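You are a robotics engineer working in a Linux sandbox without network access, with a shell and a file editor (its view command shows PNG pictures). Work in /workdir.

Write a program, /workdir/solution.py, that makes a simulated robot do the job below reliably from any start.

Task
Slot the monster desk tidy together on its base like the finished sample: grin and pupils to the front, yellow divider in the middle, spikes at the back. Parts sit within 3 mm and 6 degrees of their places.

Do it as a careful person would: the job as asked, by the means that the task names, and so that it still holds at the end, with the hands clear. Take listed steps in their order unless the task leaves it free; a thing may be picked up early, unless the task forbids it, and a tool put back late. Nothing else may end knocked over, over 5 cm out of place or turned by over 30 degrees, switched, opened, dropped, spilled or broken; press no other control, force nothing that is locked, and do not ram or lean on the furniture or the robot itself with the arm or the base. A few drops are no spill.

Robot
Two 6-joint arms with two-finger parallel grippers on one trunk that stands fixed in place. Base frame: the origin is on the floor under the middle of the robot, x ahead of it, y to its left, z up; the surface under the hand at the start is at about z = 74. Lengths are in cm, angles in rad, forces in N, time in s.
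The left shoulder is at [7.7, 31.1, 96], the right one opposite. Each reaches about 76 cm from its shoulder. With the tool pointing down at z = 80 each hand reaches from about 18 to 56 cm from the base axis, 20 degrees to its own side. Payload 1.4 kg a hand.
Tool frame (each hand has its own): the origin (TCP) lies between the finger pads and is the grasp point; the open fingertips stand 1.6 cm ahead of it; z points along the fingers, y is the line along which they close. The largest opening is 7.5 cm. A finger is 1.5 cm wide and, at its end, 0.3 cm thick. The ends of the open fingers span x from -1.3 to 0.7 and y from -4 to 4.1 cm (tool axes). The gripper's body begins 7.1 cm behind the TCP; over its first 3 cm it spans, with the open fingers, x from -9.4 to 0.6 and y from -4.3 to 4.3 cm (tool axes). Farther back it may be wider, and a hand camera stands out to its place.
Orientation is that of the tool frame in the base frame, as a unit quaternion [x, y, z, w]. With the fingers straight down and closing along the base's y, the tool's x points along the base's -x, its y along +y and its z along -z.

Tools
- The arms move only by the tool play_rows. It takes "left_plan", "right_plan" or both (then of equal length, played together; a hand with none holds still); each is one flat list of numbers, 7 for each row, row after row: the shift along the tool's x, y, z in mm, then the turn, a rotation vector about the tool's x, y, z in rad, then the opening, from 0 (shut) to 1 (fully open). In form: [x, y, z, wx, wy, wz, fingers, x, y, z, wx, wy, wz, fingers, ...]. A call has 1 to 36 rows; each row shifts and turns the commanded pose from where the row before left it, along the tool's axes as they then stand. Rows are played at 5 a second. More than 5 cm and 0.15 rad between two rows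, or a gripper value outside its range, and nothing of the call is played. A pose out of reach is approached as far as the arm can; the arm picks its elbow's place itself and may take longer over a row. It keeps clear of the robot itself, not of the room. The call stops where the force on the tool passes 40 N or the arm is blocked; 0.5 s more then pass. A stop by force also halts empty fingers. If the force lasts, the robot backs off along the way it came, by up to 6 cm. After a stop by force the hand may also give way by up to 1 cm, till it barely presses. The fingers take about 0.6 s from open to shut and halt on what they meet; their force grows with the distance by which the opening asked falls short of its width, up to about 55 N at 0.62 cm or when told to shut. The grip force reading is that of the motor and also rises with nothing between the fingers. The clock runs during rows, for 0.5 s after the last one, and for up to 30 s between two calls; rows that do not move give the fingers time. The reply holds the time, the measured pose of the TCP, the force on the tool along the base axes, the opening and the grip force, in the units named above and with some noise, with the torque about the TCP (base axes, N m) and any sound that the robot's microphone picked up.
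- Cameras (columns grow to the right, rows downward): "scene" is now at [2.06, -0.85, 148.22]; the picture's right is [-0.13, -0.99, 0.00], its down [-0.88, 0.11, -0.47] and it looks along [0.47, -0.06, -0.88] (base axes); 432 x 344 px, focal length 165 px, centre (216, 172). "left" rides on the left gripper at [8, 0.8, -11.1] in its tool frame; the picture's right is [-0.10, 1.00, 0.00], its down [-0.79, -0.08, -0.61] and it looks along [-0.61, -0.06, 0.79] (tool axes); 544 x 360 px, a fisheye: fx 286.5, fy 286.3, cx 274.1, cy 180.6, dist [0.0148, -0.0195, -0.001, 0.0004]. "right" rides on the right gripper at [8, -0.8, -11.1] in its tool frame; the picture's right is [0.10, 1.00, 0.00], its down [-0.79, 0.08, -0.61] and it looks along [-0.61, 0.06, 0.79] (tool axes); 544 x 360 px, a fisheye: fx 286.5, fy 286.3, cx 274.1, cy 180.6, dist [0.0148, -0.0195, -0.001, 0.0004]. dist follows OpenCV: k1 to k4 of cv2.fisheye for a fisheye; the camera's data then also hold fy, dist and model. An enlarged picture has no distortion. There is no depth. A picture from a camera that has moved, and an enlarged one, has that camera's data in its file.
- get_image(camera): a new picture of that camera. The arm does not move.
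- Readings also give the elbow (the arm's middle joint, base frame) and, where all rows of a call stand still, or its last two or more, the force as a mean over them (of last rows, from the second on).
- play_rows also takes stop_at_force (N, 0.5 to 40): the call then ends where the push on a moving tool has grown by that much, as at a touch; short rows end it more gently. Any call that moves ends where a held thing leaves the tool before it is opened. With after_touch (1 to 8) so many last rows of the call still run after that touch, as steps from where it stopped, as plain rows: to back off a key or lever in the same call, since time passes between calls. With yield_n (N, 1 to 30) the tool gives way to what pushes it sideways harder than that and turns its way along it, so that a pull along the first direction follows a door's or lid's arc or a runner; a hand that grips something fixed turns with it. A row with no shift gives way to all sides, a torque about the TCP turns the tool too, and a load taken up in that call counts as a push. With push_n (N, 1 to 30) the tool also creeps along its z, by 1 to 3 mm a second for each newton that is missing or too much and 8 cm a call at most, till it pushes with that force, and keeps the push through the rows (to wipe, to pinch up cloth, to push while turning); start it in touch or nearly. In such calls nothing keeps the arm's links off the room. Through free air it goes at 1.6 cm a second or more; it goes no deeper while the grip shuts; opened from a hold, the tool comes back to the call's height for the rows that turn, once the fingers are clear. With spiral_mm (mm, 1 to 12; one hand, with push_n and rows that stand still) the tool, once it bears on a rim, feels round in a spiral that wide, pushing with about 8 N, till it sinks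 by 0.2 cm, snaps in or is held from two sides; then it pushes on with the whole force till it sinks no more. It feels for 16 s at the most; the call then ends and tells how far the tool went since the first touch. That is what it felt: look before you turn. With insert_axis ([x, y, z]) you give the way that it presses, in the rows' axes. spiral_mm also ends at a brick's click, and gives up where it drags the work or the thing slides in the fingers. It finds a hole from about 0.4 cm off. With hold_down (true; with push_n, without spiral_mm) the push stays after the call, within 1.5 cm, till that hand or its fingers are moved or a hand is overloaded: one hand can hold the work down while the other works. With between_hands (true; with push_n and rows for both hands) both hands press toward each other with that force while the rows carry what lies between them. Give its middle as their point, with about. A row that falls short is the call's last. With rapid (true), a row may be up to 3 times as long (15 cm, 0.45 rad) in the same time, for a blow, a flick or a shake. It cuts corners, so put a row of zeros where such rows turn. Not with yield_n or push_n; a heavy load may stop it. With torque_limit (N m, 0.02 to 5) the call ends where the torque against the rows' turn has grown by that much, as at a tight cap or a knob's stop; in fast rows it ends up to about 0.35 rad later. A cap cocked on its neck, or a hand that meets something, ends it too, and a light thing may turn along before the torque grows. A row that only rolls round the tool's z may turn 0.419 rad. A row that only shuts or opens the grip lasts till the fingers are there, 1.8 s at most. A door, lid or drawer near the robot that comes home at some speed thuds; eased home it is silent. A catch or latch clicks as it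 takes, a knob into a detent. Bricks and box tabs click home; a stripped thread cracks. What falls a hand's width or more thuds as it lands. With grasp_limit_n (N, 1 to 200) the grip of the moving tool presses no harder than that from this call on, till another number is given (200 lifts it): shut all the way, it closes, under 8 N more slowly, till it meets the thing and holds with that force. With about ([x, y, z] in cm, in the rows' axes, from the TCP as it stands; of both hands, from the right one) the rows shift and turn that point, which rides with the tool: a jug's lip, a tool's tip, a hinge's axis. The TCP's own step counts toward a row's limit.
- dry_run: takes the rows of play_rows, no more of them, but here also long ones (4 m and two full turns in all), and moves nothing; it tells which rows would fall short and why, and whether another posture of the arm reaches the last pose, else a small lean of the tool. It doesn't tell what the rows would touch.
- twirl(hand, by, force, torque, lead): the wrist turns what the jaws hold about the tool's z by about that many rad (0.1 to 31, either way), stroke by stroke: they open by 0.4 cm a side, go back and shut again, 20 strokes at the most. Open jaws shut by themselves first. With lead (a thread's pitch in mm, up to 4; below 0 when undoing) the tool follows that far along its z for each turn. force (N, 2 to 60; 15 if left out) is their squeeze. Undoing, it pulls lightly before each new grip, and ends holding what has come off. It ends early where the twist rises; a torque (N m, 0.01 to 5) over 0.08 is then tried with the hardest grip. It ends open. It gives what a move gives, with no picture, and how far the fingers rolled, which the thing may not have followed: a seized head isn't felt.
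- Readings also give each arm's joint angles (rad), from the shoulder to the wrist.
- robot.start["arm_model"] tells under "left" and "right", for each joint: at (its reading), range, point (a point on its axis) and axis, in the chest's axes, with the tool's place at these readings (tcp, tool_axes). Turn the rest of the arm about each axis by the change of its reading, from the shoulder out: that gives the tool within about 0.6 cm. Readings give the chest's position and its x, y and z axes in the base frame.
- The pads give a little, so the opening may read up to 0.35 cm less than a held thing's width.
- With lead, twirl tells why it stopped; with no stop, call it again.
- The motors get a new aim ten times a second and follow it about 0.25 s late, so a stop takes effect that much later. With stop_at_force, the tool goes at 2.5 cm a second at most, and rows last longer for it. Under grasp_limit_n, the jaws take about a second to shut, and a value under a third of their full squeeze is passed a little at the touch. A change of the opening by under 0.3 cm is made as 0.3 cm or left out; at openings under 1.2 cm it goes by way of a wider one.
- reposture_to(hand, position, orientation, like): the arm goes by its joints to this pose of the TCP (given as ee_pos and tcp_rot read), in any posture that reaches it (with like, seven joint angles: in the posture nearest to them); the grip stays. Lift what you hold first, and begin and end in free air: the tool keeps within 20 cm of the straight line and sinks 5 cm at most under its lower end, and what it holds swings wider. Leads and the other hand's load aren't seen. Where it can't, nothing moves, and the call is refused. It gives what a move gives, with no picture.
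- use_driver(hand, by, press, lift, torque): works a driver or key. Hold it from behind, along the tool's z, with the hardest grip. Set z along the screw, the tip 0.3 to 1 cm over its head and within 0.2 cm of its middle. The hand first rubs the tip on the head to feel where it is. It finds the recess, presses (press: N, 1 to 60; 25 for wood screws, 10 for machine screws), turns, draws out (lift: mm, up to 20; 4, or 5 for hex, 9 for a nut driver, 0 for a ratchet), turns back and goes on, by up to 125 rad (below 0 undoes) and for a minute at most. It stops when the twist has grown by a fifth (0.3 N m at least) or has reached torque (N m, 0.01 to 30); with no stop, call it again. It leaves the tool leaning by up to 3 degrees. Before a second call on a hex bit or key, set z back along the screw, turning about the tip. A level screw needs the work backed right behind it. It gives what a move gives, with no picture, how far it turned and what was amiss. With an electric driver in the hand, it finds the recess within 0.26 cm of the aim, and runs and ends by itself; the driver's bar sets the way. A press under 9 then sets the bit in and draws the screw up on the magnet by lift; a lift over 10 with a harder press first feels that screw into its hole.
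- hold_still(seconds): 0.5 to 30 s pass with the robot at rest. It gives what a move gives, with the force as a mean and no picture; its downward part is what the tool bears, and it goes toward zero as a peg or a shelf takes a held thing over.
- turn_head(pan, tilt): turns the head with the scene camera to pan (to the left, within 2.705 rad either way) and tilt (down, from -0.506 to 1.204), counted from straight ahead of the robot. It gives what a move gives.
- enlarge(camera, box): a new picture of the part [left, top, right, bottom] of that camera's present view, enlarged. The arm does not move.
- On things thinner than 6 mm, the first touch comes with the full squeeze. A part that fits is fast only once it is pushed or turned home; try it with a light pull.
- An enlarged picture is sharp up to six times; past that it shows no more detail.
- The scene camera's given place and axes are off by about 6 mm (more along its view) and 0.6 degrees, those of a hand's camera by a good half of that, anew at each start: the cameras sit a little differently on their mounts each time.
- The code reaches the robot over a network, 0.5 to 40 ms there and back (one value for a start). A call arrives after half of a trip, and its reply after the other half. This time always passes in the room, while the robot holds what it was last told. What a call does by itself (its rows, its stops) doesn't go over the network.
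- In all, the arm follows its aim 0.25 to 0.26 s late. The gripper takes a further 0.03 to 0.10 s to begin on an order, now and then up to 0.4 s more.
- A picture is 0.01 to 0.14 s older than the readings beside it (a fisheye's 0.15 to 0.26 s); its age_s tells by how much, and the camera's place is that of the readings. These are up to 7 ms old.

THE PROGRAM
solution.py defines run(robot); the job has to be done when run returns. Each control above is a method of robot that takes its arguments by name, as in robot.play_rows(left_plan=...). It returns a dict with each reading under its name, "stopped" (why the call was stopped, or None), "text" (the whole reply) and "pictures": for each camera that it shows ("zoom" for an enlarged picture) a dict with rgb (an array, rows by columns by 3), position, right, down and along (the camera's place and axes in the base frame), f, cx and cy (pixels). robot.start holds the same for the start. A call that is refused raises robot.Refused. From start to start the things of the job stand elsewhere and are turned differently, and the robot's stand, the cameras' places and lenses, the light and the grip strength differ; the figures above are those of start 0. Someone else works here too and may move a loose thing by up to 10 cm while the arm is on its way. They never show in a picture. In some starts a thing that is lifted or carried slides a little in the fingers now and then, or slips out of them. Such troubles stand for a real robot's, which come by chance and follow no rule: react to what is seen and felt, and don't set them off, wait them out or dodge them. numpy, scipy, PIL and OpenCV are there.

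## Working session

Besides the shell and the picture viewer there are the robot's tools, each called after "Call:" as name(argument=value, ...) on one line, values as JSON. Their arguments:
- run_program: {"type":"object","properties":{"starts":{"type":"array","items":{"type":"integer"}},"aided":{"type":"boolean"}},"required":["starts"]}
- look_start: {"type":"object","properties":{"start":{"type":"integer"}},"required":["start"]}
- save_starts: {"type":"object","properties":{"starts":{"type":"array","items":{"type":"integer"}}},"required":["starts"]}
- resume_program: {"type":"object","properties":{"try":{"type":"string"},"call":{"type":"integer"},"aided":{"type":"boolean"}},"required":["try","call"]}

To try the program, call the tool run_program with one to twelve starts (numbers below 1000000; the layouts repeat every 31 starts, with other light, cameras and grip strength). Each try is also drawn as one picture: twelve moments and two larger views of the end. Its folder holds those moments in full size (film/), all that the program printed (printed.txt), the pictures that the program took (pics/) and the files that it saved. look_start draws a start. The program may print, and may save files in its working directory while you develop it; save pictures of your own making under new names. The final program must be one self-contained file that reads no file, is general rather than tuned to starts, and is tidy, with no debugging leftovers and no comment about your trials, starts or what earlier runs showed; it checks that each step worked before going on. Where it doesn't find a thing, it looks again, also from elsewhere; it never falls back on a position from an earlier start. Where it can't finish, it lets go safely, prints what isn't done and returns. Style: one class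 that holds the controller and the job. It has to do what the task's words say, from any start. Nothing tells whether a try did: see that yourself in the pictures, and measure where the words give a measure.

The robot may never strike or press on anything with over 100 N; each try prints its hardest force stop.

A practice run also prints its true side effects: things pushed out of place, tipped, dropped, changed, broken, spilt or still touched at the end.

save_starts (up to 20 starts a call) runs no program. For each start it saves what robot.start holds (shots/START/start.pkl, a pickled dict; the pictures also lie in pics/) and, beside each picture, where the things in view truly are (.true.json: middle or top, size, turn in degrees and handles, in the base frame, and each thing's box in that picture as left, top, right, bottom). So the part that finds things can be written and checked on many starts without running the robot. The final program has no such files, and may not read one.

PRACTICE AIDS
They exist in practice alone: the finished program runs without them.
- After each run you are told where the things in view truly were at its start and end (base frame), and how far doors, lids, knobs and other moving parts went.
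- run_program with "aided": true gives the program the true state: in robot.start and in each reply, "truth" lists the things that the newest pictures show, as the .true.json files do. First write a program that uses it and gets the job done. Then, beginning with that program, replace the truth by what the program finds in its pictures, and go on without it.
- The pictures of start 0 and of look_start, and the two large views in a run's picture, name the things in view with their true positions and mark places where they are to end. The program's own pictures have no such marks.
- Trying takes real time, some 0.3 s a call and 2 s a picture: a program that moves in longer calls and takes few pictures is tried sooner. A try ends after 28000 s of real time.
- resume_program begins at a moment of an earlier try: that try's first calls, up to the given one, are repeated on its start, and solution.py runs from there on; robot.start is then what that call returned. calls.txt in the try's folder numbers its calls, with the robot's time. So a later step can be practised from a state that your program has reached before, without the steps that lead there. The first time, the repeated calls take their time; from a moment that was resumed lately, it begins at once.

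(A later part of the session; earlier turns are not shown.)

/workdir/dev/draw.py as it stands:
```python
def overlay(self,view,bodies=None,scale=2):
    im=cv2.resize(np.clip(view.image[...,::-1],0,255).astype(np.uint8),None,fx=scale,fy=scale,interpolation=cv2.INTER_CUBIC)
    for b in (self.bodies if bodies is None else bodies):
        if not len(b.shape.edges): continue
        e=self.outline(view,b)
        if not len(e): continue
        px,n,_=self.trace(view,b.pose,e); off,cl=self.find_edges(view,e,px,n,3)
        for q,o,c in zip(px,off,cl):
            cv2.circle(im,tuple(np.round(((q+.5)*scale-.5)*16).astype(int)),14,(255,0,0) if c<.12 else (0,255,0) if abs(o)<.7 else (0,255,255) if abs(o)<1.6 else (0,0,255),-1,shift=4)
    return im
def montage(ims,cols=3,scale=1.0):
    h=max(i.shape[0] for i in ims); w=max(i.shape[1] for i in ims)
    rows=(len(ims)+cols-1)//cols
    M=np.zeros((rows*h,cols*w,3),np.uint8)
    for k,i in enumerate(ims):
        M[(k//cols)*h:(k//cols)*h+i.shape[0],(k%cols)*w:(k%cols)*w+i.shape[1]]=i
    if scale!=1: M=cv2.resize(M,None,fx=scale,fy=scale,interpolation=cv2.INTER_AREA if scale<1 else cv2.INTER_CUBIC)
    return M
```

```bash
cd /workdir; ls; wc -l src/*; cat dev/build.sh
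```

```text
bak
dev
montage.py
pics
runs
shots
solution.py
src
start0
tab.py
tab2.py
v
  463 src/10_head.py
  133 src/20_class.py
  234 src/30_vision.py
  242 src/40_survey.py
  251 src/50_motion.py
  201 src/60_plan.py
  304 src/70_job.py
    4 src/90_tail.py
 1832 total
#!/bin/bash
# build.sh [experiment file]: dev build with logging; without an argument, the final program
cd /workdir
if [ -z "$1" ]; then cat src/*.py > solution.py; else cat $(ls src/*.py | grep -v 90_) dev/draw.py dev/harness.py $1 > solution.py; fi
python3 -c "import ast;ast.parse(open('solution.py').read())"
```

```bash
cd /workdir; cat src/10_head.py
```

```text
"""Slots the monster desk tidy together on its base.

The head camera finds the parts. Each part is then picked up by the hand that
can best reach both ends of its trip and is steered into place by fitting the
parts' outlines to the pictures of both hand cameras.

Lengths are in cm and angles in rad; poses are 4 x 4 matrices. A part's own
axes are x across it, y from its front to its back and z up from its foot.
"""
import contextlib
import functools
import itertools
from types import SimpleNamespace as Record

import cv2
import numpy as np
from numpy.linalg import inv as inverse
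from scipy.linalg import block_diag
from scipy.spatial import ConvexHull
from scipy.spatial.transform import Rotation

DEGREE = np.pi / 180
X, Y, Z = np.eye(3)
HANDS = {"left": 1, "right": -1}
OTHER = {"left": "right", "right": "left"}

# The arms.
SHOULDER = np.array([6.0, 30.0, 96.0])
SHOULDER_OFFSET, UPPER_ARM, FOREARM, ELBOW_KINK = 2.0, 26.4, 25.22, 0.24
WRIST_LINK, TOOL_LENGTH, TOOL_OFFSET = 7.39, 16.63, 4.4
JOINT_RANGE = np.array([[-2.583, 3.019], [-1.536, 2.059], [0.035, 3.054],
                        [-1.536, 1.536], [0.035, 3.107], [-2.059, 2.059]])
JOINT_PACE = np.array([32, 32, 28, 22, 22, 16])
MAX_STRETCH, MAX_OPENING, FINGERTIP = 51.0, 7.5, 1.6
TOOL_DOWN = np.diag([-1.0, 1.0, -1.0, 1.0])
# A finger's straight edge, and its sections along the tool: z, the other edge and the thickness.
FINGER_EDGE = 0.65
FINGER = [(1.55, -0.53, 0.29), (-0.2, -1.96, 0.57), (-4.2, -6.4, 2.8), (-5.2, -9.5, 3.0),
          (-6.0, -9.5, 3.0)]
# Balls round a hand and its camera: x, y, z and radius. The robot keeps its links farther apart.
HAND_BALLS = np.array([(-4.4, 0, -12, 4.0), (-2, 2.5, -6, 4.2), (-2, -2.5, -6, 4.2),
                       (-7, 2.5, -6.5, 4.0), (-7, -2.5, -6.5, 4.0), (-0.5, 2, -0.5, 2.8),
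                       (-0.5, -2, -0.5, 2.8), (3.5, 0, -13, 2.5), (8.6, 0, -11.6, 2.9)])
LINK_RADIUS = 4.8
KEEP_OUT = np.r_[np.full(11, LINK_RADIUS + 2.0), HAND_BALLS[:, 3]]
MAP_SCALE, GRIP_FORCE, LIGHT_GRIP, PRESS, LIFT = 9.0, 40.0, 8.0, 1.2, 3.6
LEANS = np.array([4, 9, 16, 24, 32, 40]) * DEGREE
MAX_MOVES, MAX_ATTEMPTS = 25, 12
PARKING = {"left": (19.0, 38.0, 100.0), "right": (19.0, -46.0, 100.0)}

# The kit.
TABLE_Z, BOARD_Z = 74.0, 74.9
THICKNESS, SLOT_WIDTH, CHAMFER = 0.6, 0.68, 0.15
BASE_HEIGHT, GROOVE_DEPTH, GROOVE_X, GROOVE_LENGTH = 1.4, 0.7, 5.0, 11.35
WALL_HEIGHT, SLOT_PITCH, TAB_X, TAB_HEIGHT = 8.0, 4.0, 2.6, 1.2
EYE_RADIUS, EYE_MIDDLE, EYE_THICKNESS = 1.68, 1.3, 1.58

# Colour classes and their typical red, green and blue.
GREY, WOOD, PURPLE, ORANGE, YELLOW, GREEN, UNKNOWN = range(7)
TINTS = np.array([[0, 0, 0], [0.72, 0.57, 0.4], [0.576, 0.389, 0.72], [0.882, 0.441, 0.168],
                  [0.773, 0.611, 0.17], [0.573, 0.764, 0.298]])
HUES = np.array([0, 36, 274, 20, 52, 85])


def doubt(cm, degrees):
    """Standard errors along and about a body's own three axes."""
    return np.r_[np.ones(3) * cm, np.ones(3) * degrees * DEGREE]


# An arm's unknowns: its joints' offsets, its trunk's pose and its camera's mount.
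ARM_DOUBT = np.r_[np.array([0.8, 0.7, 0.8, 2.0, 2.0, 2.6]) * DEGREE,
                  doubt(0.6, 0.7), doubt((0.3, 0.3, 0.45), 0.4)]
HEAD_DOUBT, MODEL_DOUBT = doubt((0.5, 0.5, 0.9), 0.6), doubt(0.015, 0.12)


def shift(x=0.0, y=0.0, z=0.0):
    pose = np.eye(4)
    pose[:3, 3] = x, y, z
    return pose


def turn(vector, about=(0.0, 0.0, 0.0)):
    pose = np.eye(4)
    pose[:3, :3] = cv2.Rodrigues(np.asarray(vector, float))[0]
    pose[:3, 3] = about - pose[:3, :3] @ about
    return pose


def frame(x_axis, y_axis, z_axis, origin):
    left, _, right = np.linalg.svd(np.array([x_axis, y_axis, z_axis], float).T)
    pose = shift(*origin)
    pose[:3, :3] = left @ right
    return pose


def place(pose, points):
    """Points carried by one pose, or by each of a stack of poses."""
    moved = np.asarray(points, float) @ np.swapaxes(pose[..., :3, :3], -1, -2)
    return moved + (pose[:3, 3] if pose.ndim == 2 else pose[:, None, :3, 3])


def gap(pose, goal):
    """The shift and the rotation vector, in common axes, from a pose to a goal."""
    rotation = Rotation.from_matrix(goal[:3, :3] @ pose[:3, :3].T).as_rotvec()
    return np.r_[goal[:3, 3] - pose[:3, 3], rotation]


def twist(step):
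    return shift(*step[:3]) @ turn(step[3:])


def adjoint(pose):
    """Turns a small step in the pose's own axes into one about the room's origin."""
    axes = pose[:3, :3]
    return np.block([[axes, np.cross(pose[:3, 3], axes.T).T], [np.zeros((3, 3)), axes]])


def dot(vectors, others):
    return (vectors * others).sum(axis=-1)


def length(vectors):
    return np.linalg.norm(vectors, axis=-1)


def unit(vectors):
    return vectors / (length(vectors)[..., None] + 1e-12)


def arm_plane(heading):
    """The level directions along and across an arm with this heading."""
    outward = np.multiply.outer(np.cos(heading), X) + np.multiply.outer(np.sin(heading), Y)
    return outward, np.cross(Z, outward)


def link(pitch, outward):
    return np.sin(pitch)[..., None] * outward + np.cos(pitch)[..., None] * Z


def arm_angles(hand, tools):
    """The joint angles for tool poses, and by how much they keep within the arm's reach."""
    side, across, ahead = HANDS[hand], tools[..., :3, 0], tools[..., :3, 2]
    wrist = tools[..., :3, 3] - TOOL_OFFSET * across - TOOL_LENGTH * ahead - SHOULDER * (1, side, 1)
    heading = np.arctan2(wrist[..., 1], wrist[..., 0])
    outward, sideways = arm_plane(heading)
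    pitch = np.arctan2(dot(ahead, outward), ahead[..., 2]) % (2 * np.pi)
    span = wrist - SHOULDER_OFFSET * outward - WRIST_LINK * link(pitch, outward)
    bend = (dot(span, span) - UPPER_ARM ** 2 - FOREARM ** 2) / (2 * UPPER_ARM * FOREARM)
    bend = np.arccos(np.clip(bend, -1, 1))
    lift = np.arctan2(dot(span, outward), span[..., 2]) - np.arctan2(
        FOREARM * np.sin(bend), UPPER_ARM + FOREARM * np.cos(bend))
    unrolled = np.cross(sideways, link(pitch, outward))
    roll = np.arctan2(dot(np.cross(unrolled, across), ahead), dot(unrolled, across))
    angles = np.stack([-side * heading, lift, bend + ELBOW_KINK, pitch - lift - bend - ELBOW_KINK,
                       np.arccos(np.clip(-side * dot(ahead, sideways), -1, 1)), -side * roll], -1)
    slack = np.minimum(angles - JOINT_RANGE[:, 0], JOINT_RANGE[:, 1] - angles).min(axis=-1)
    return angles, np.minimum(slack, (MAX_STRETCH - length(span)) / 10)


def arm_chain(hand, angles):
    """The tool pose for joint angles, and each joint's place and axis."""
    side = HANDS[hand]
    heading, lift, bend, flex, swing, roll = np.moveaxis(angles, -1, 0)
    outward, sideways = arm_plane(-side * heading)
    last = link(lift + bend + flex, outward)
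    joints = SHOULDER * (1, side, 1) + np.cumsum(np.stack(
        [0 * last, SHOULDER_OFFSET * outward, UPPER_ARM * link(lift, outward),
         FOREARM * link(lift + bend - ELBOW_KINK, outward), WRIST_LINK * last, 0 * last], -2), -2)
    ahead = np.sin(swing)[..., None] * last - side * np.cos(swing)[..., None] * sideways
    unrolled = np.cross(sideways, last)
    across = (np.cos(roll)[..., None] * unrolled
              - side * np.sin(roll)[..., None] * np.cross(ahead, unrolled))
    tools = np.tile(np.eye(4), angles.shape[:-1] + (1, 1))
    tools[..., :3, :] = np.stack([across, np.cross(ahead, across), ahead, joints[..., 5, :]
                                  + TOOL_OFFSET * across + TOOL_LENGTH * ahead], -1)
    axes = [0 * last - side * Z, sideways, sideways, sideways, -side * unrolled, -side * ahead]
    return tools, joints, np.stack(axes, -2)


def solid(corners, colour=UNKNOWN):
    """A convex body as its corners and its outward planes."""
    corners = np.asarray(corners, float)
    planes = np.unique(ConvexHull(corners).equations.round(5), axis=0)
    return Record(corners=corners, planes=planes, colour=colour)


def block(xs, ys, zs):
    return solid(list(itertools.product(xs, ys, zs)))


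def plate(outline, thickness):
    return solid([(x, y, z) for x, z in outline for y in (-thickness / 2, thickness / 2)])


def edge(start, end, face, other_face, colour, mark=False, pitch=0.2):
    """Spots along an edge: place, direction, two face normals, colour and kind.

    The rim of a dark mark has the surface's normal and the way into the mark.
    """
    start, end = np.asarray(start, float), np.asarray(end, float)
    count = max(1, round(length(end - start) / pitch))
    spots = start + (np.arange(count)[:, None] + 0.5) / count * (end - start)
    shared = np.r_[unit(end - start), face, other_face, colour, mark]
    return np.c_[spots, np.tile(shared, (count, 1))]


def prism_edges(outline, thickness, colour):
    """The outer edges of a plate whose outline runs anticlockwise in x and z."""
    corners = np.array([(x, 0.0, z) for x, z in outline])
    sides = np.roll(corners, -1, axis=0) - corners
    normals = unit(np.cross(Y, sides))
    half, edges = Y * thickness / 2, []
    for i, (corner, side) in enumerate(zip(corners, sides)):
        edges += [edge(corner + s * half, corner + side + s * half, s * Y, normals[i], colour)
                  for s in (-1, 1)]
        if sides[i - 1] @ normals[i] > 1e-6:
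            edges.append(edge(corner - half, corner + half, normals[i - 1], normals[i], colour))
    return edges


def mark_edges(corners, normal, colour):
    corners = np.asarray(corners, float)
    edges = []
    for start, end in zip(corners, np.roll(corners, -1, axis=0)):
        inward = unit(np.cross(normal, end - start))
        inward *= np.sign(inward @ (corners.mean(axis=0) - start))
        edges.append(edge(start, end, normal, inward, colour, mark=True))
    return edges


def shape(solids, edges=(), colour=None):
    for piece in solids if colour else ():
        piece.colour = colour
    corners = np.vstack([piece.corners for piece in solids])
    low, high = corners.min(axis=0), corners.max(axis=0)
    return Record(solids=solids, edges=np.vstack([np.zeros((0, 14)), *edges]), low=low, high=high,
                  middle=(low + high) / 2, radius=length(high - low) / 2,
                  box=block(*zip(low, high)))


def skin(solids, pitch):
    """Points spread over the surfaces of these solids."""
    points = []
    for piece in solids:
        for corners in piece.corners[ConvexHull(piece.corners).simplices]:
            count = int(2 * length(corners - np.roll(corners, 1, axis=0)).max() / pitch) + 1
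            a, b = np.triu_indices(count + 1)
            points.append(np.c_[a, b - a, count - b] @ corners / count)
    points = np.vstack([piece.corners for piece in solids] + points)
    return points[np.unique(np.round(points / pitch), axis=0, return_index=True)[1]]


def placed_edges(pose, edges):
    axes = edges[:, 3:12].reshape(-1, 3, 3) @ pose[:3, :3].T
    return np.c_[place(pose, edges[:, :3]), axes.reshape(-1, 9), edges[:, 12:]]


def joined(pieces):
    """One shape from pairs of a shape and its pose."""
    solids = [solid(place(pose, part.corners), part.colour)
              for piece, pose in pieces for part in piece.solids]
    return shape(solids, [placed_edges(pose, piece.edges) for piece, pose in pieces])


def slot_outline(x, mouth, end):
    """A slot's corners in their anticlockwise order round the panel."""
    way = np.sign(end - mouth)
    half = way * SLOT_WIDTH / 2
    near = [(half + way * CHAMFER, mouth), (half, mouth + way * CHAMFER), (half, end)]
    return [(x - dx, z) for dx, z in near] + [(x + dx, z) for dx, z in near[::-1]]


def comb(half_width, slots, heights):
    """The teeth between a panel's slots."""
    cuts = [x + s * SLOT_WIDTH / 2 for x in slots for s in (-1, 1)]
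    return [block(xs, (-THICKNESS / 2, THICKNESS / 2), heights)
            for xs in np.reshape([-half_width, *cuts, half_width], (-1, 2))]


def side_shape():
    half, top = 5.6, GROOVE_DEPTH + WALL_HEIGHT
    floor, slots = top - WALL_HEIGHT / 2, (-SLOT_PITCH, 0.0, SLOT_PITCH)
    outline = [(-half, 0), (half, 0), (half, top)]
    for x in slots[::-1]:
        outline += slot_outline(x, top, floor)
    outline.append((-half, top))
    solids = comb(half, [], (0, floor)) + comb(half, slots, (floor, top))
    return shape(solids, prism_edges(outline, THICKNESS, PURPLE), PURPLE)


def cross_shape(colour, top, crests=(), marks=()):
    half, roof, slots = 6.6, WALL_HEIGHT / 2 + 0.04, (-GROOVE_X, GROOVE_X)
    outline = [(-half, 0), *slot_outline(slots[0], 0, roof), *slot_outline(slots[1], 0, roof),
               (half, 0), (half, top), *itertools.chain(*crests), (-half, top)]
    solids = comb(half, slots, (0, roof)) + comb(half, [], (roof, top))
    solids += [plate(crest, THICKNESS) for crest in crests]
    return shape(solids, prism_edges(outline, THICKNESS, colour) + list(marks), colour)


def face_shape():
    top, tip = WALL_HEIGHT, WALL_HEIGHT + TAB_HEIGHT
    tabs = [[(x + 0.6, top), (x + 0.6, tip - 0.12), (x + 0.5, tip), (x - 0.5, tip),
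             (x - 0.6, tip - 0.12), (x - 0.6, top)] for x in (TAB_X, -TAB_X)]
    grin = [(3.83 * np.cos(a), -THICKNESS / 2, 6.0 - 3.6 * np.sin(a))
            for a in np.linspace(0, np.pi, 19)]
    return cross_shape(GREEN, top, tabs, mark_edges(grin, -Y, GREEN)[:-1])


def spiked_shape():
    spikes = [[(x + 2.0, 9.5), (x, 12.0), (x - 2.0, 9.5)] for x in (4.4, 0.0, -4.4)]
    return cross_shape(ORANGE, 9.5, spikes)


def eye_shape():
    start = np.arcsin(EYE_MIDDLE / EYE_RADIUS)
    outline = [(EYE_RADIUS * np.cos(a), EYE_MIDDLE + EYE_RADIUS * np.sin(a))
               for a in np.linspace(-start, np.pi + start, 25)]
    socket = [(-0.65, -0.35, 0), (0.65, -0.35, 0), (0.65, 0.35, 0), (-0.65, 0.35, 0)]
    edges = prism_edges(outline, EYE_THICKNESS, GREY) + mark_edges(socket, -Z, GREY)
    return shape([plate(outline[::3], EYE_THICKNESS)], edges)


def base_shape():
    half, depth, top = 7.48, 13.56, BASE_HEIGHT
    outline = [(-half, 0.02), (half, 0.02), (half, top - 0.02), (-half, top - 0.02)]
    edges = prism_edges(outline, depth, WOOD)
    for x in (-GROOVE_X, GROOVE_X):
        edges += mark_edges([(x + a * SLOT_WIDTH / 2, b * GROOVE_LENGTH / 2, top)
                             for a, b in ((-1, -1), (1, -1), (1, 1), (-1, 1))], Z, WOOD)
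    return shape([plate(outline, depth)], edges)


def board_shape():
    low = TABLE_Z - BOARD_Z
    outline = [(-41.0, low), (41.0, low), (41.0, 0), (-41.0, 0)]
    return shape([plate(outline, 32.0)], [part[::6] for part in prism_edges(outline, 32.0, GREY)])


@functools.lru_cache(maxsize=64)
def gripper_shape(opening):
    solids = [block((-9.6, 0.8), (-4.5, 4.5), (-9.3, -6.0)),
              block((-9.4, -1.3), (-3.1, 3.1), (-20.0, -9.3))]
    edges = []
    for side in (-1, 1):
        levels = np.array([[(x, side * (opening / 2 + y), z) for x in (back, FINGER_EDGE)
                            for y in (0, thickness)] for z, back, thickness in FINGER])
        solids += [solid([*upper, *lower]) for upper, lower in zip(levels, levels[1:])]
        tip, pad = levels[:2]
        edges += [edge(tip[2], tip[3], X, Z, GREY, pitch=0.02),
                  edge(tip[3], pad[3], X, side * Y, GREY, pitch=0.1),
                  edge(tip[2], tip[0], -side * Y, Z, GREY),
                  edge(tip[0], pad[0], -side * Y, -X, GREY)]
    return shape(solids, edges)


@functools.lru_cache(maxsize=64)
def gripper_probes(opening):
    """Points and balls, as x, y, z and radius, that stand for the gripper and its camera."""
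    solids = gripper_shape(opening).solids
    tips = [piece for piece in solids if piece.corners[:, 2].max() > -1]
    points = np.vstack([skin(tips, 0.55), skin(solids, 1.5)])
    camera = [(8.6, 0, -11.6, 2.7), (5.5, 0, -13.0, 1.8), (2.5, 0, -13.0, 1.8)]
    return np.vstack([np.c_[points, np.zeros(len(points))], camera])


def arm_balls(hand, angles):
    """The centres of balls that enclose an arm: eleven along its links, then the hand's."""
    tools, joints, _ = arm_chain(hand, angles)
    links = [(joint, share) for joint in (1, 2) for share in np.arange(0.2, 1.1, 0.2)] + [(3, 1)]
    centres = [joints[:, joint] * (1 - share) + joints[:, joint + 1] * share for joint, share in links]
    return np.concatenate([np.stack(centres, 1), place(tools, HAND_BALLS[:, :3])], axis=1)


def room_between(sets, others, radii):
    """The least gap between each set of balls and one other such set."""
    return (length(sets[:, :, None] - others) - radii - radii[:, None]).min(axis=(1, 2))


SHAPES = {"base": base_shape(), "side": side_shape(), "divider": cross_shape(YELLOW, WALL_HEIGHT),
          "spiked": spiked_shape(), "face": face_shape(), "eye": eye_shape(),
          "board": board_shape(),
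          "stand": shape([block((-3.0, 3.0), ys, (0, 2.0)) for ys in ((-1.2, -0.36), (0.36, 1.2))])}
# Round the board: the table, the window wall on the left and other people's things on the right.
SHAPES["room"] = shape([block((-99, 99), (-60, 70), (-20, TABLE_Z - BOARD_Z)),
                        block((-99, -55), (-70, 70), (-20, 99)),
                        block((54.5, 99), (-10, 70), (-20, 10))])
WORK_AREA = shift(47.0, 0, BOARD_Z) @ turn(-Z * np.pi / 2)
FURNITURE = ("board", "room")
PANEL_COLOURS = {"side": PURPLE, "divider": YELLOW, "spiked": ORANGE, "face": GREEN}

# Each seat's kind of part and its pose on the base.
SEATS = {
    "right side": ("side", shift(GROOVE_X, 0, BASE_HEIGHT - GROOVE_DEPTH) @ turn(Z * np.pi / 2)),
    "left side": ("side", shift(-GROOVE_X, 0, BASE_HEIGHT - GROOVE_DEPTH) @ turn(Z * np.pi / 2)),
    "divider": ("divider", shift(0, 0, BASE_HEIGHT)),
    "spikes": ("spiked", shift(0, SLOT_PITCH, BASE_HEIGHT)),
    "face": ("face", shift(0, -SLOT_PITCH, BASE_HEIGHT)),
    "left eye": ("eye", shift(-TAB_X, -SLOT_PITCH, BASE_HEIGHT + WALL_HEIGHT)),
    "right eye": ("eye", shift(TAB_X, -SLOT_PITCH, BASE_HEIGHT + WALL_HEIGHT)),
}
SHAPES["sample"] = joined([(SHAPES["base"], np.eye(4))]
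                          + [(SHAPES[kind], pose) for kind, pose in SEATS.values()])
HALF_TURN, QUARTER_TURN = turn(Z * np.pi), turn(X * np.pi / 2)
# For each kind: the heights over its seat at which it enters a joint, and the seats that bear it.
CROSS_JOINT = ((WALL_HEIGHT, WALL_HEIGHT / 2), ("left side", "right side"))
JOINTS = {"side": ((GROOVE_DEPTH,), ()), "eye": ((TAB_HEIGHT,), ("face",)),
          "divider": CROSS_JOINT, "spiked": CROSS_JOINT, "face": CROSS_JOINT}
# How loose parts may be found: upright, on either face, on their heads or leaning on something.
STEADY_RESTS = [np.eye(4), QUARTER_TURN, inverse(QUARTER_TURN)]
EYE_RESTS = STEADY_RESTS + [QUARTER_TURN @ QUARTER_TURN]
PANEL_RESTS = STEADY_RESTS + [turn(X * lean * DEGREE) @ turn(Y * edge_down * np.pi / 2)
                              for lean in (25, -25, 50, -50, 72, -72) for edge_down in range(4)]


def pinches(spot, ahead, closing, width, opening, cost, lean=0.0, firm=True):
    """The two grasps, in a part's axes, whose fingertips reach a spot."""
    return [Record(pose=frame(np.cross(way, ahead), way, ahead, spot - FINGERTIP * ahead),
                   width=width, opening=opening, cost=cost, lean=lean, firm=firm)
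            for way in (closing, -closing)]


def panel_grasps(kind, top, places, flank, slot, tooth):
    """Pinches of a panel's faces from all round, and of its outer teeth for when it lies flat.

    A leaning pinch reaches farther, and pulls the panel straight as it is lifted.
    """
    half, grasps = SHAPES[kind].high[0], []
    holds = [(x, top - 1.3, 0, lean, 0.12 * (abs(x) - min(np.abs(places))) + 9 * abs(lean))
             for x in places for lean in np.r_[0, LEANS, -LEANS]]
    for side in (-1, 1):
        holds += [(side * (half - 1.0), flank, -side * 90, 0, 1), (side * 2, 1.3, 180, 0, 1)]
    for (x, z, inward, lean, cost), tilt in itertools.product(holds, np.arange(-70, 71, 10) * DEGREE):
        ahead = np.sin(inward * DEGREE + tilt) * X - np.cos(inward * DEGREE + tilt) * Z
        spot = np.array([x, 0, z + 2.5 * abs(lean)]) + 1.4 * ahead
        grasps += pinches(spot, ahead, Y, THICKNESS, 2.2 + 3 * abs(lean), cost + 0.5 * tilt ** 2, lean)
    width = half - slot - SLOT_WIDTH / 2
    for side, face, tilt in itertools.product((-1, 1), (-1, 1), np.arange(-30, 31, 10) * DEGREE):
        spot = np.array([side * (half - width / 2), face * (0.2 - 0.6 * abs(np.sin(tilt))), tooth])
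        ahead = face * np.cos(tilt) * Y + np.sin(tilt) * Z
        grasps += pinches(spot, ahead, X, width, width + 0.32, 4 + 2 * abs(tilt), firm=False)
    return grasps


def eye_grasps():
    """Pinches of an eye's faces and of its rim, from all round."""
    grasps, middle = [], EYE_MIDDLE * Z
    for angle in np.arange(48) * np.pi / 24:
        ahead = np.sin(angle) * X - np.cos(angle) * Z
        cost = 0.3 * (1 - np.cos(angle))
        grasps += pinches(middle + 0.7 * ahead, ahead, Y, EYE_THICKNESS, 2.9, cost)
        ahead = np.sin(angle) * Y - np.cos(angle) * Z
        for depth in (0.25, 0.8):
            grasps += pinches(middle + depth * ahead, ahead, X, 2 * EYE_RADIUS, 4.5, cost + 1.1 - depth)
    return grasps


GRASPS = {"side": panel_grasps("side", GROOVE_DEPTH + WALL_HEIGHT, (2, -2), 3.0, SLOT_PITCH, 6.3),
          "divider": panel_grasps("divider", WALL_HEIGHT, (0, 2, -2, 4, -4), 6.0, GROOVE_X, 2.4),
          "spiked": panel_grasps("spiked", 10.0, (0, 2, -2, 4, -4), 10.1, GROOVE_X, 2.4),
          "face": panel_grasps("face", WALL_HEIGHT, (0, 2, -2, 4, -4), 6.0, GROOVE_X, 2.4),
          "eye": eye_grasps()}
```

```bash
cd /workdir; cat src/20_class.py src/30_vision.py
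```

```text
class Trouble(Exception):
    """A step did not work out."""


class DeskTidyJob:
    """The controller and the job."""

    def __init__(self, robot):
        self.robot, self.readings = robot, {}
        self.random = np.random.default_rng(0)
        self.cast = {camera: np.ones(3) for camera in (*HANDS, "scene")}
        self.estimate, self.covariance = np.zeros(0), np.zeros((0, 0))
        self.head_slot = self.allot(HEAD_DOUBT)
        self.arms = {hand: Record(slot=self.allot(ARM_DOUBT), angles=None, gripper=Record(
            kind="gripper", holder=hand, anchor=np.eye(4), slot=None)) for hand in HANDS}
        self.bodies, self.base, self.board = [], None, None
        self.setbacks, self.calibrated = 0, False
        self.read(robot.start)
        for hand, arm in self.arms.items():
            arm.lens = robot.start["pictures"][hand]
            arm.mount = inverse(arm.reading) @ self.camera_pose(arm.lens)
            arm.opening = arm.width

    def read(self, reply):
        """Takes in a reply's readings; an arm's errors drift as it moves."""
        self.readings.update(reply)
        for hand, arm in self.arms.items():
            arm.reading = shift(*self.readings[hand + "_ee_pos"])
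            arm.reading[:3, :3] = Rotation.from_quat(self.readings[hand + "_tcp_rot"]).as_matrix()
            angles, arm.width = arm_angles(hand, arm.reading)[0], self.readings[hand + "_grip_width"]
            if arm.angles is not None:
                travel = min(length(angles - arm.angles), 1.0)
                self.loosen(arm.slot, np.full(6, np.sqrt(0.0002 + 0.02 * travel) * DEGREE))
            arm.angles, arm.gripper.shape = angles, gripper_shape(round(max(arm.width, 0), 2))
        self.refresh()
        return reply

    def named(self, *kinds):
        return [body for body in self.bodies if body.kind in kinds]

    def landmarks(self):
        return self.named("base", "sample", *PANEL_COLOURS)

    def besides(self, body):
        return [other for other in self.bodies if other is not body]

    def forget(self, body):
        self.bodies = self.besides(body)

    def load(self, hand):
        return next((body for body in self.bodies if body.holder == hand), None)

    # ---------------------------------------------------------------- the estimate
    # One Kalman filter holds the errors of the arms, the cameras and the bodies' poses.

    def allot(self, doubts):
        start = len(self.estimate)
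        self.estimate = np.r_[self.estimate, np.zeros(len(doubts))]
        self.covariance = block_diag(self.covariance, np.diag(doubts ** 2))
        return np.arange(start, len(self.estimate))

    def loosen(self, slot, doubts):
        self.covariance[slot[:len(doubts)], slot[:len(doubts)]] += doubts ** 2

    def new_body(self, kind):
        return Record(kind=kind, shape=SHAPES[kind], slot=self.allot(np.ones(6)), holder=None,
                      anchor=np.eye(4), pose=np.eye(4))

    def assume(self, body, pose, doubts, holder=None):
        """Starts a body's estimate afresh, standing in the room or riding with a hand."""
        body.holder, body.pose = holder, pose
        body.anchor = inverse(self.tool(holder)) @ pose if holder else pose
        self.estimate[body.slot] = self.covariance[body.slot] = self.covariance[:, body.slot] = 0
        self.loosen(body.slot, doubts)

    def fasten(self, body, pose, doubts):
        """Starts a body's estimate afresh, sharing the errors of the base's."""
        self.assume(body, pose, doubts)
        rates = np.eye(len(self.estimate))
        rates[body.slot] += adjoint(inverse(pose)) @ self.motion(self.base)
        self.covariance = rates @ self.covariance @ rates.T

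    def trunk(self, hand):
        chest = shift(z=SHOULDER[2])
        return chest @ twist(self.estimate[self.arms[hand].slot[6:12]]) @ inverse(chest)

    def tool(self, hand):
        """Where the tool truly is."""
        arm = self.arms[hand]
        return self.trunk(hand) @ arm_chain(hand, arm.angles + self.estimate[arm.slot[:6]])[0]

    def solve(self, hand, tools):
        """The joint readings at which the tool is truly at these poses, and their slack."""
        angles, slack = arm_angles(hand, inverse(self.trunk(hand)) @ tools)
        angles = angles - self.estimate[self.arms[hand].slot[:6]]
        return angles, np.minimum(slack, arm_angles(hand, arm_chain(hand, angles)[0])[1])

    def eyepoint(self, hand):
        """The hand camera's pose in the tool's axes."""
        arm = self.arms[hand]
        return arm.mount @ twist(self.estimate[arm.slot[12:]])

    def refresh(self, view=None, bodies=()):
        """Brings the poses of the bodies and of a view into line with the estimate."""
        tools = {hand: self.tool(hand) for hand in HANDS}
        for body in (*self.bodies, *bodies, *self.grippers()):
            step = np.eye(4) if body.slot is None else twist(self.estimate[body.slot])
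            body.pose = tools.get(body.holder, np.eye(4)) @ body.anchor @ step
        if view and view.holder:
            view.pose = tools[view.holder] @ self.eyepoint(view.holder)
        elif view:
            view.pose = view.anchor @ twist(self.estimate[view.slot])

    def grippers(self):
        return [arm.gripper for arm in self.arms.values()]

    def motion(self, thing):
        """How a body or a camera moves in the room with each of the unknowns."""
        rates = np.zeros((6, len(self.estimate)))
        if thing.holder:
            slot = self.arms[thing.holder].slot
            _, joints, axes = arm_chain(thing.holder, self.arms[thing.holder].angles
                                        + self.estimate[slot[:6]])
            rates[:, slot[:6]] = np.c_[np.cross(joints, axes), axes].T
            rates[:, slot[6:12]] = adjoint(shift(z=SHOULDER[2]))
        if thing.slot is not None:
            rates[:, thing.slot] = adjoint(thing.pose)
        return rates

    def relative_motion(self, body, other):
        return adjoint(inverse(body.pose)) @ (self.motion(body) - self.motion(other))

    # ---------------------------------------------------------------- pictures

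    @staticmethod
    def camera_pose(picture):
        return frame(picture["right"], picture["down"], picture["along"], picture["position"])

    def balance(self, view, camera, image):
        """The picture with its camera's colour cast, as seen on the grey board, taken out."""
        grid = np.stack(np.meshgrid(np.arange(-34, 35, 1.5), np.arange(-12, 13, 1.5), [0.1]), -1)
        points = place(self.board.pose if self.board else WORK_AREA, grid.reshape(-1, 3))
        points = points[self.in_view(view, points)]
        points = points[~self.hidden(points, view.pose[:3, 3], self.bodies + self.grippers())]
        if len(points) > 40:
            colours = self.sample(image, self.project(view, points)[None])[0] + 1
            usable = (colours.max(axis=1) < 245) & (colours.min(axis=1) > 35)
            usable &= colours[:, 2] / colours[:, 0] > np.percentile(colours[:, 2] / colours[:, 0], 20)
            if usable.sum() > 25:
                cast = np.median(unit(colours[usable]), axis=0)
                self.cast[camera] = cast / cast.mean()
        return (image / self.cast[camera]).astype(np.float32)

    def make_view(self, camera, rgb, focal, centre, pose=None):
        """A white-balanced picture with its camera and a colour class for each pixel."""
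        holder = camera if camera in HANDS else None
        view = Record(focal=focal, centre=np.asarray(centre) - 0.5, size=np.array(rgb.shape[1::-1]),
                      distances={}, holder=holder, anchor=pose,
                      slot=self.arms[camera].slot[12:] if holder else self.head_slot)
        self.refresh(view)
        view.image = self.balance(view, camera, cv2.GaussianBlur(np.float32(rgb), (0, 0), 0.8))
        hue, depth, _ = cv2.split(cv2.cvtColor(view.image, cv2.COLOR_RGB2HSV))
        view.label = np.select(
            [(hue > 248) & (hue < 315) & (depth > 0.13), depth < 0.16,
             (hue > 10) & (hue < 33) & (depth > 0.66), (hue > 33) & (hue < 64) & (depth > 0.57),
             (hue > 64) & (hue < 140) & (depth > 0.3), (hue > 15) & (hue < 75)],
            [PURPLE, GREY, ORANGE, YELLOW, GREEN, WOOD], UNKNOWN).astype(np.uint8)
        return view

    @staticmethod
    def project(view, points):
        local = place(inverse(view.pose), points)
        return view.centre + view.focal * local[..., :2] / np.maximum(local[..., 2:], 0.5)

    def in_view(self, view, points):
        pixels = self.project(view, points)
        return (((pixels > 4) & (pixels < view.size - 5)).all(axis=-1)
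                & ((points - view.pose[:3, 3]) @ view.pose[:3, 2] > 3))

    @staticmethod
    def unproject(view, pixels, height):
        """Where the rays through these pixels meet a level plane."""
        flat = (np.asarray(pixels, float) - view.centre) / view.focal
        rays = np.concatenate([flat, np.ones_like(flat[..., :1])], axis=-1) @ view.pose[:3, :3].T
        return view.pose[:3, 3] + rays * (height - view.pose[2, 3]) / np.minimum(rays[..., 2:], -0.1)

    @staticmethod
    def sample(image, pixels, method=cv2.INTER_LINEAR):
        return cv2.remap(image, pixels.astype(np.float32), None, method,
                         borderMode=cv2.BORDER_REPLICATE)

    @staticmethod
    def hidden(points, camera, bodies, colours=None):
        """Which points have a body, or one of their colour, between them and the camera."""
        blocked = np.zeros(len(points), bool)
        for body in bodies:
            back = inverse(body.pose)
            starts = place(back, points)
            rays = place(back, camera) - starts
            nearest = np.clip(dot(body.shape.middle - starts, rays) / dot(rays, rays), 0, 1)
            near = length(starts + nearest[:, None] * rays - body.shape.middle) < body.shape.radius
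            near = np.flatnonzero(near & ~blocked)
            for piece in body.shape.solids if len(near) else ():
                normals, offsets = piece.planes[:, :3], piece.planes[:, 3]
                height = starts[near] @ normals.T + offsets + 0.015
                slope = rays[near] @ normals.T + 1e-12
                enter = np.where(slope < 0, -height / slope, 0).max(axis=1)
                leave = np.where(slope > 0, -height / slope, 1).min(axis=1)
                alike = colours is None or colours[near] == piece.colour
                blocked[near] |= (np.maximum(enter, 0) < np.minimum(leave, 1)) & alike
        return blocked

    def outline(self, view, body, alone=False):
        """The spots of a body's silhouette and dark marks that stand out in the view."""
        edges, camera = body.shape.edges, view.pose[:3, 3]
        sight = unit(place(inverse(body.pose), camera) - edges[:, :3])
        first, second = dot(sight, edges[:, 6:9]), dot(sight, edges[:, 9:12])
        keep = np.where(edges[:, 13] > 0, first > 0.2, first * second < 0)
        edges = edges[keep & (np.abs(dot(sight, edges[:, 3:6])) < 0.98)]
        edges = edges[self.in_view(view, place(body.pose, edges[:, :3]))]
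        screens = [body] + [other for other in self.bodies + self.grippers()
                            if not alone and other is not body and other.kind != "room"]
        edges = edges[~self.hidden(place(body.pose, edges[:, :3]), camera, screens)]
        pixels, normals, _ = self.trace(view, body.pose, edges)
        beyond = self.unproject(view, pixels + 3 * normals, TABLE_Z)
        return edges[(edges[:, 13] > 0) | ~self.hidden(beyond, camera, screens, edges[:, 12])]

    def trace(self, view, pose, edges):
        """The pixels of outline spots, their outward normals and their flow with the pose."""
        pose = inverse(view.pose) @ pose
        local = place(pose, edges[:, :3])
        depth = np.maximum(local[:, 2:], 0.5)
        slopes = pose[:2, :3] - (local[:, :2] / depth)[..., None] * pose[2, :3]
        slopes = slopes * (view.focal / depth)[..., None]
        outward = edges[:, 9:12] + edges[:, 6:9] * (1 - edges[:, 13:])
        normals = unit(dot(slopes, edges[:, None, 3:6]))[:, ::-1] * (1, -1)
        normals *= np.where(dot(normals, dot(slopes, outward[:, None])) < 0, -1, 1)[:, None]
        flow = np.concatenate([slopes, np.cross(edges[:, None, :3], slopes)], axis=-1)
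        return view.centre + view.focal * local[:, :2] / depth, normals, flow

    def find_edges(self, view, edges, pixels, normals, span):
        """How far out along its normal each spot's edge lies, and how clear it is."""
        steps = np.arange(-span - 3, span + 4)
        grid = pixels[:, None] + normals[:, None] * steps[:, None]
        aside = normals[:, None, ::-1] * (1.2, -1.2)
        profile = sum(self.sample(view.image, grid + k * aside) for k in (-1, 0, 1)) / 3
        change = profile[:, 2:] - profile[:, :-2]
        colour, mark = edges[:, 12:13].astype(int), edges[:, 13:] > 0
        repaint = length(change - dot(change, TINTS[colour])[..., None] * TINTS[colour])
        strength = np.where(mark, np.maximum(-change.mean(-1), 0), repaint)
        own = self.sample(view.label, grid, cv2.INTER_NEAREST) == colour
        hue, depth, _ = cv2.split(cv2.cvtColor(profile, cv2.COLOR_RGB2HSV))
        pale = own | (np.abs(hue - HUES[colour]) < 14) & (depth > 0.2)
        before, here, after = strength[:, 1:-3], strength[:, 2:-2], strength[:, 3:-1]
        inside = pale[:, :-6] | pale[:, 1:-5] | (colour == GREY)
        outside = own[:, 6:] & ~mark & (colour != GREY)
        clarity = here / (here + 8) * ((here >= before) & (here > after) & (here > 2.5))
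        clarity = clarity * np.where(inside, 1, 0.15) * np.where(outside, 0.08, 1)
        clarity *= here / (here.max(axis=1, keepdims=True) + 1e-6) * 0.5 + 0.5
        best = np.argmax(clarity * np.exp(-0.5 * (steps[3:-3] / span) ** 2), axis=1)
        before, here, after, clarity = (values[np.arange(len(best)), best]
                                        for values in (before, here, after, clarity))
        bend = np.minimum(before - 2 * here + after, -1e-6)
        return best - span + np.clip(0.5 * (before - after) / bend, -0.5, 0.5), clarity

    @staticmethod
    def edge_distances(view, colour, mark):
        """For eight directions, each pixel's distance from such an edge facing that way."""
        if (colour, mark) not in view.distances:
            if mark or colour == GREY:
                paint = np.log(view.image[..., 2 - mark] + 20) * (1.6 if mark else 4.0)
            else:
                paint = (view.label == colour).astype(np.float32)
            paint = cv2.GaussianBlur(paint, (0, 0), 1.0)
            slopes = [cv2.Sobel(paint, cv2.CV_32F, *order) for order in ((1, 0), (0, 1))]
            ridge = cv2.Canny(*((slope * 100).astype(np.int16) for slope in slopes), 50, 90,
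                              L2gradient=True) > 0
            facing = np.arctan2(-slopes[1], -slopes[0])
            maps = []
            for way in np.arange(8) * np.pi / 4:
                accord = np.cos(facing - way)
                accord = np.abs(accord) if colour == GREY and not mark else accord
                maps.append(cv2.distanceTransform((~ridge | (accord < 0.83)).astype(np.uint8),
                                                  cv2.DIST_L2, 3))
            view.distances[colour, mark] = np.minimum(maps, 999)
        return view.distances[colour, mark]

    def nearness(self, view, edges, pixels, normals, reach):
        """For sets of pixels, the share of the spots that have a like edge within reach."""
        columns, rows = np.moveaxis(np.clip(pixels + 0.5, 0, view.size - 1).astype(int), -1, 0)
        ways = np.round(np.arctan2(normals[:, 1], normals[:, 0]) * 4 / np.pi).astype(int) % 8
        distance = np.zeros(rows.shape, np.float32)
        for colour, mark in np.unique(edges[:, 12:].astype(int), axis=0):
            mine = (edges[:, 12:] == (colour, mark)).all(axis=1)
            maps = self.edge_distances(view, GREY if mark else colour, mark)
            distance[:, mine] = maps[ways[mine], rows[:, mine], columns[:, mine]]
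        return (1 / (1 + (distance / reach) ** 2)).mean(axis=1)

    def search(self, view, bodies):
        """Shifts the estimate, within its doubt, till the outlines lie near their edges."""
        root, columns = np.linalg.cholesky(self.covariance), []
        for body in bodies:
            edges = self.outline(view, body)
            pixels, normals, flow = self.trace(view, body.pose, edges)
            columns.append((edges, pixels, normals, flow @ self.relative_motion(body, view) @ root))
        columns = [np.concatenate(column) for column in zip(*columns)]
        edges, pixels, normals, flow = (column[::len(column) // 220 + 1] for column in columns)
        if len(edges) < 12:
            return
        rows = (normals[:, None] @ flow)[:, 0]
        sizes, ways = np.linalg.eigh(rows.T @ rows / len(rows))
        sizes, ways = np.sqrt(np.abs(sizes[:-8:-1])) + 1e-6, ways.T[:-8:-1]
        flow, best, spread = flow @ ways.T, np.zeros((1, len(ways))), 1.6 * sizes[0]
        while spread > 2.5:
            trials = best[self.random.integers(len(best), size=900)]
            trials = trials + self.random.normal(size=trials.shape) * np.minimum(1.4, spread / sizes)
            trials = np.vstack([best, trials])
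            moved = pixels + np.moveaxis(flow @ trials.T, -1, 0)
            score = self.nearness(view, edges, moved, normals, max(spread / 2.5, 2.0))
            best = trials[np.argsort(0.004 * dot(trials, trials) - score)[:10]]
            spread *= 0.65
        self.estimate += root @ ways.T @ best[0]
        self.refresh(view, bodies)

    def fit(self, view, bodies):
        """Folds a view of these bodies into the estimate.

        Each body is left with the number of its spots in view and the share that was found.
        """
        prior, stiffness = self.estimate.copy(), np.linalg.inv(self.covariance)
        self.refresh(view, bodies)
        self.search(view, bodies)
        for span in (7, 5, 3, 3):
            matches = []
            for body in bodies:
                if span > 3:
                    body.spots, body.support = self.outline(view, body), 0.0
                if len(body.spots) > 5:
                    pixels, normals, _ = self.trace(view, body.pose, body.spots)
                    offsets, clarity = self.find_edges(view, body.spots, pixels, normals, span)
                    matches.append((body, pixels + offsets[:, None] * normals, clarity,
                                    self.relative_motion(body, view)))
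            for scale in (span / 3, span / 5):
                normal, pull = stiffness.copy(), stiffness @ (prior - self.estimate)
                for body, goals, clarity, motion in matches:
                    pixels, normals, flow = self.trace(view, body.pose, body.spots)
                    near = 1.0 + 0.03 * length(flow[:, 0, :3])
                    error, rows = dot(goals - pixels, normals), (normals[:, None] @ flow)[:, 0]
                    weighted = rows.T * clarity / (1 + (error / scale) ** 2)
                    gain = motion.T @ inverse(np.eye(6) + weighted @ rows * MODEL_DOUBT ** 2)
                    normal += gain @ weighted @ rows @ motion
                    pull += gain @ weighted @ error
                    clear = clarity > np.where(body.spots[:, 12] == GREY, 0.35, 0.12)
                    body.support = np.mean((np.abs(error) < near) & clear)
                self.estimate += np.linalg.solve(normal, pull)
                self.refresh(view, bodies)
        spread = np.linalg.inv(normal)
        self.covariance = (spread + spread.T) / 2

    def snapshot(self):
        return self.estimate.copy(), self.covariance.copy()

    def restore(self, snapshot, view=None):
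        self.estimate, self.covariance = (values.copy() for values in snapshot)
        self.refresh(view)
```

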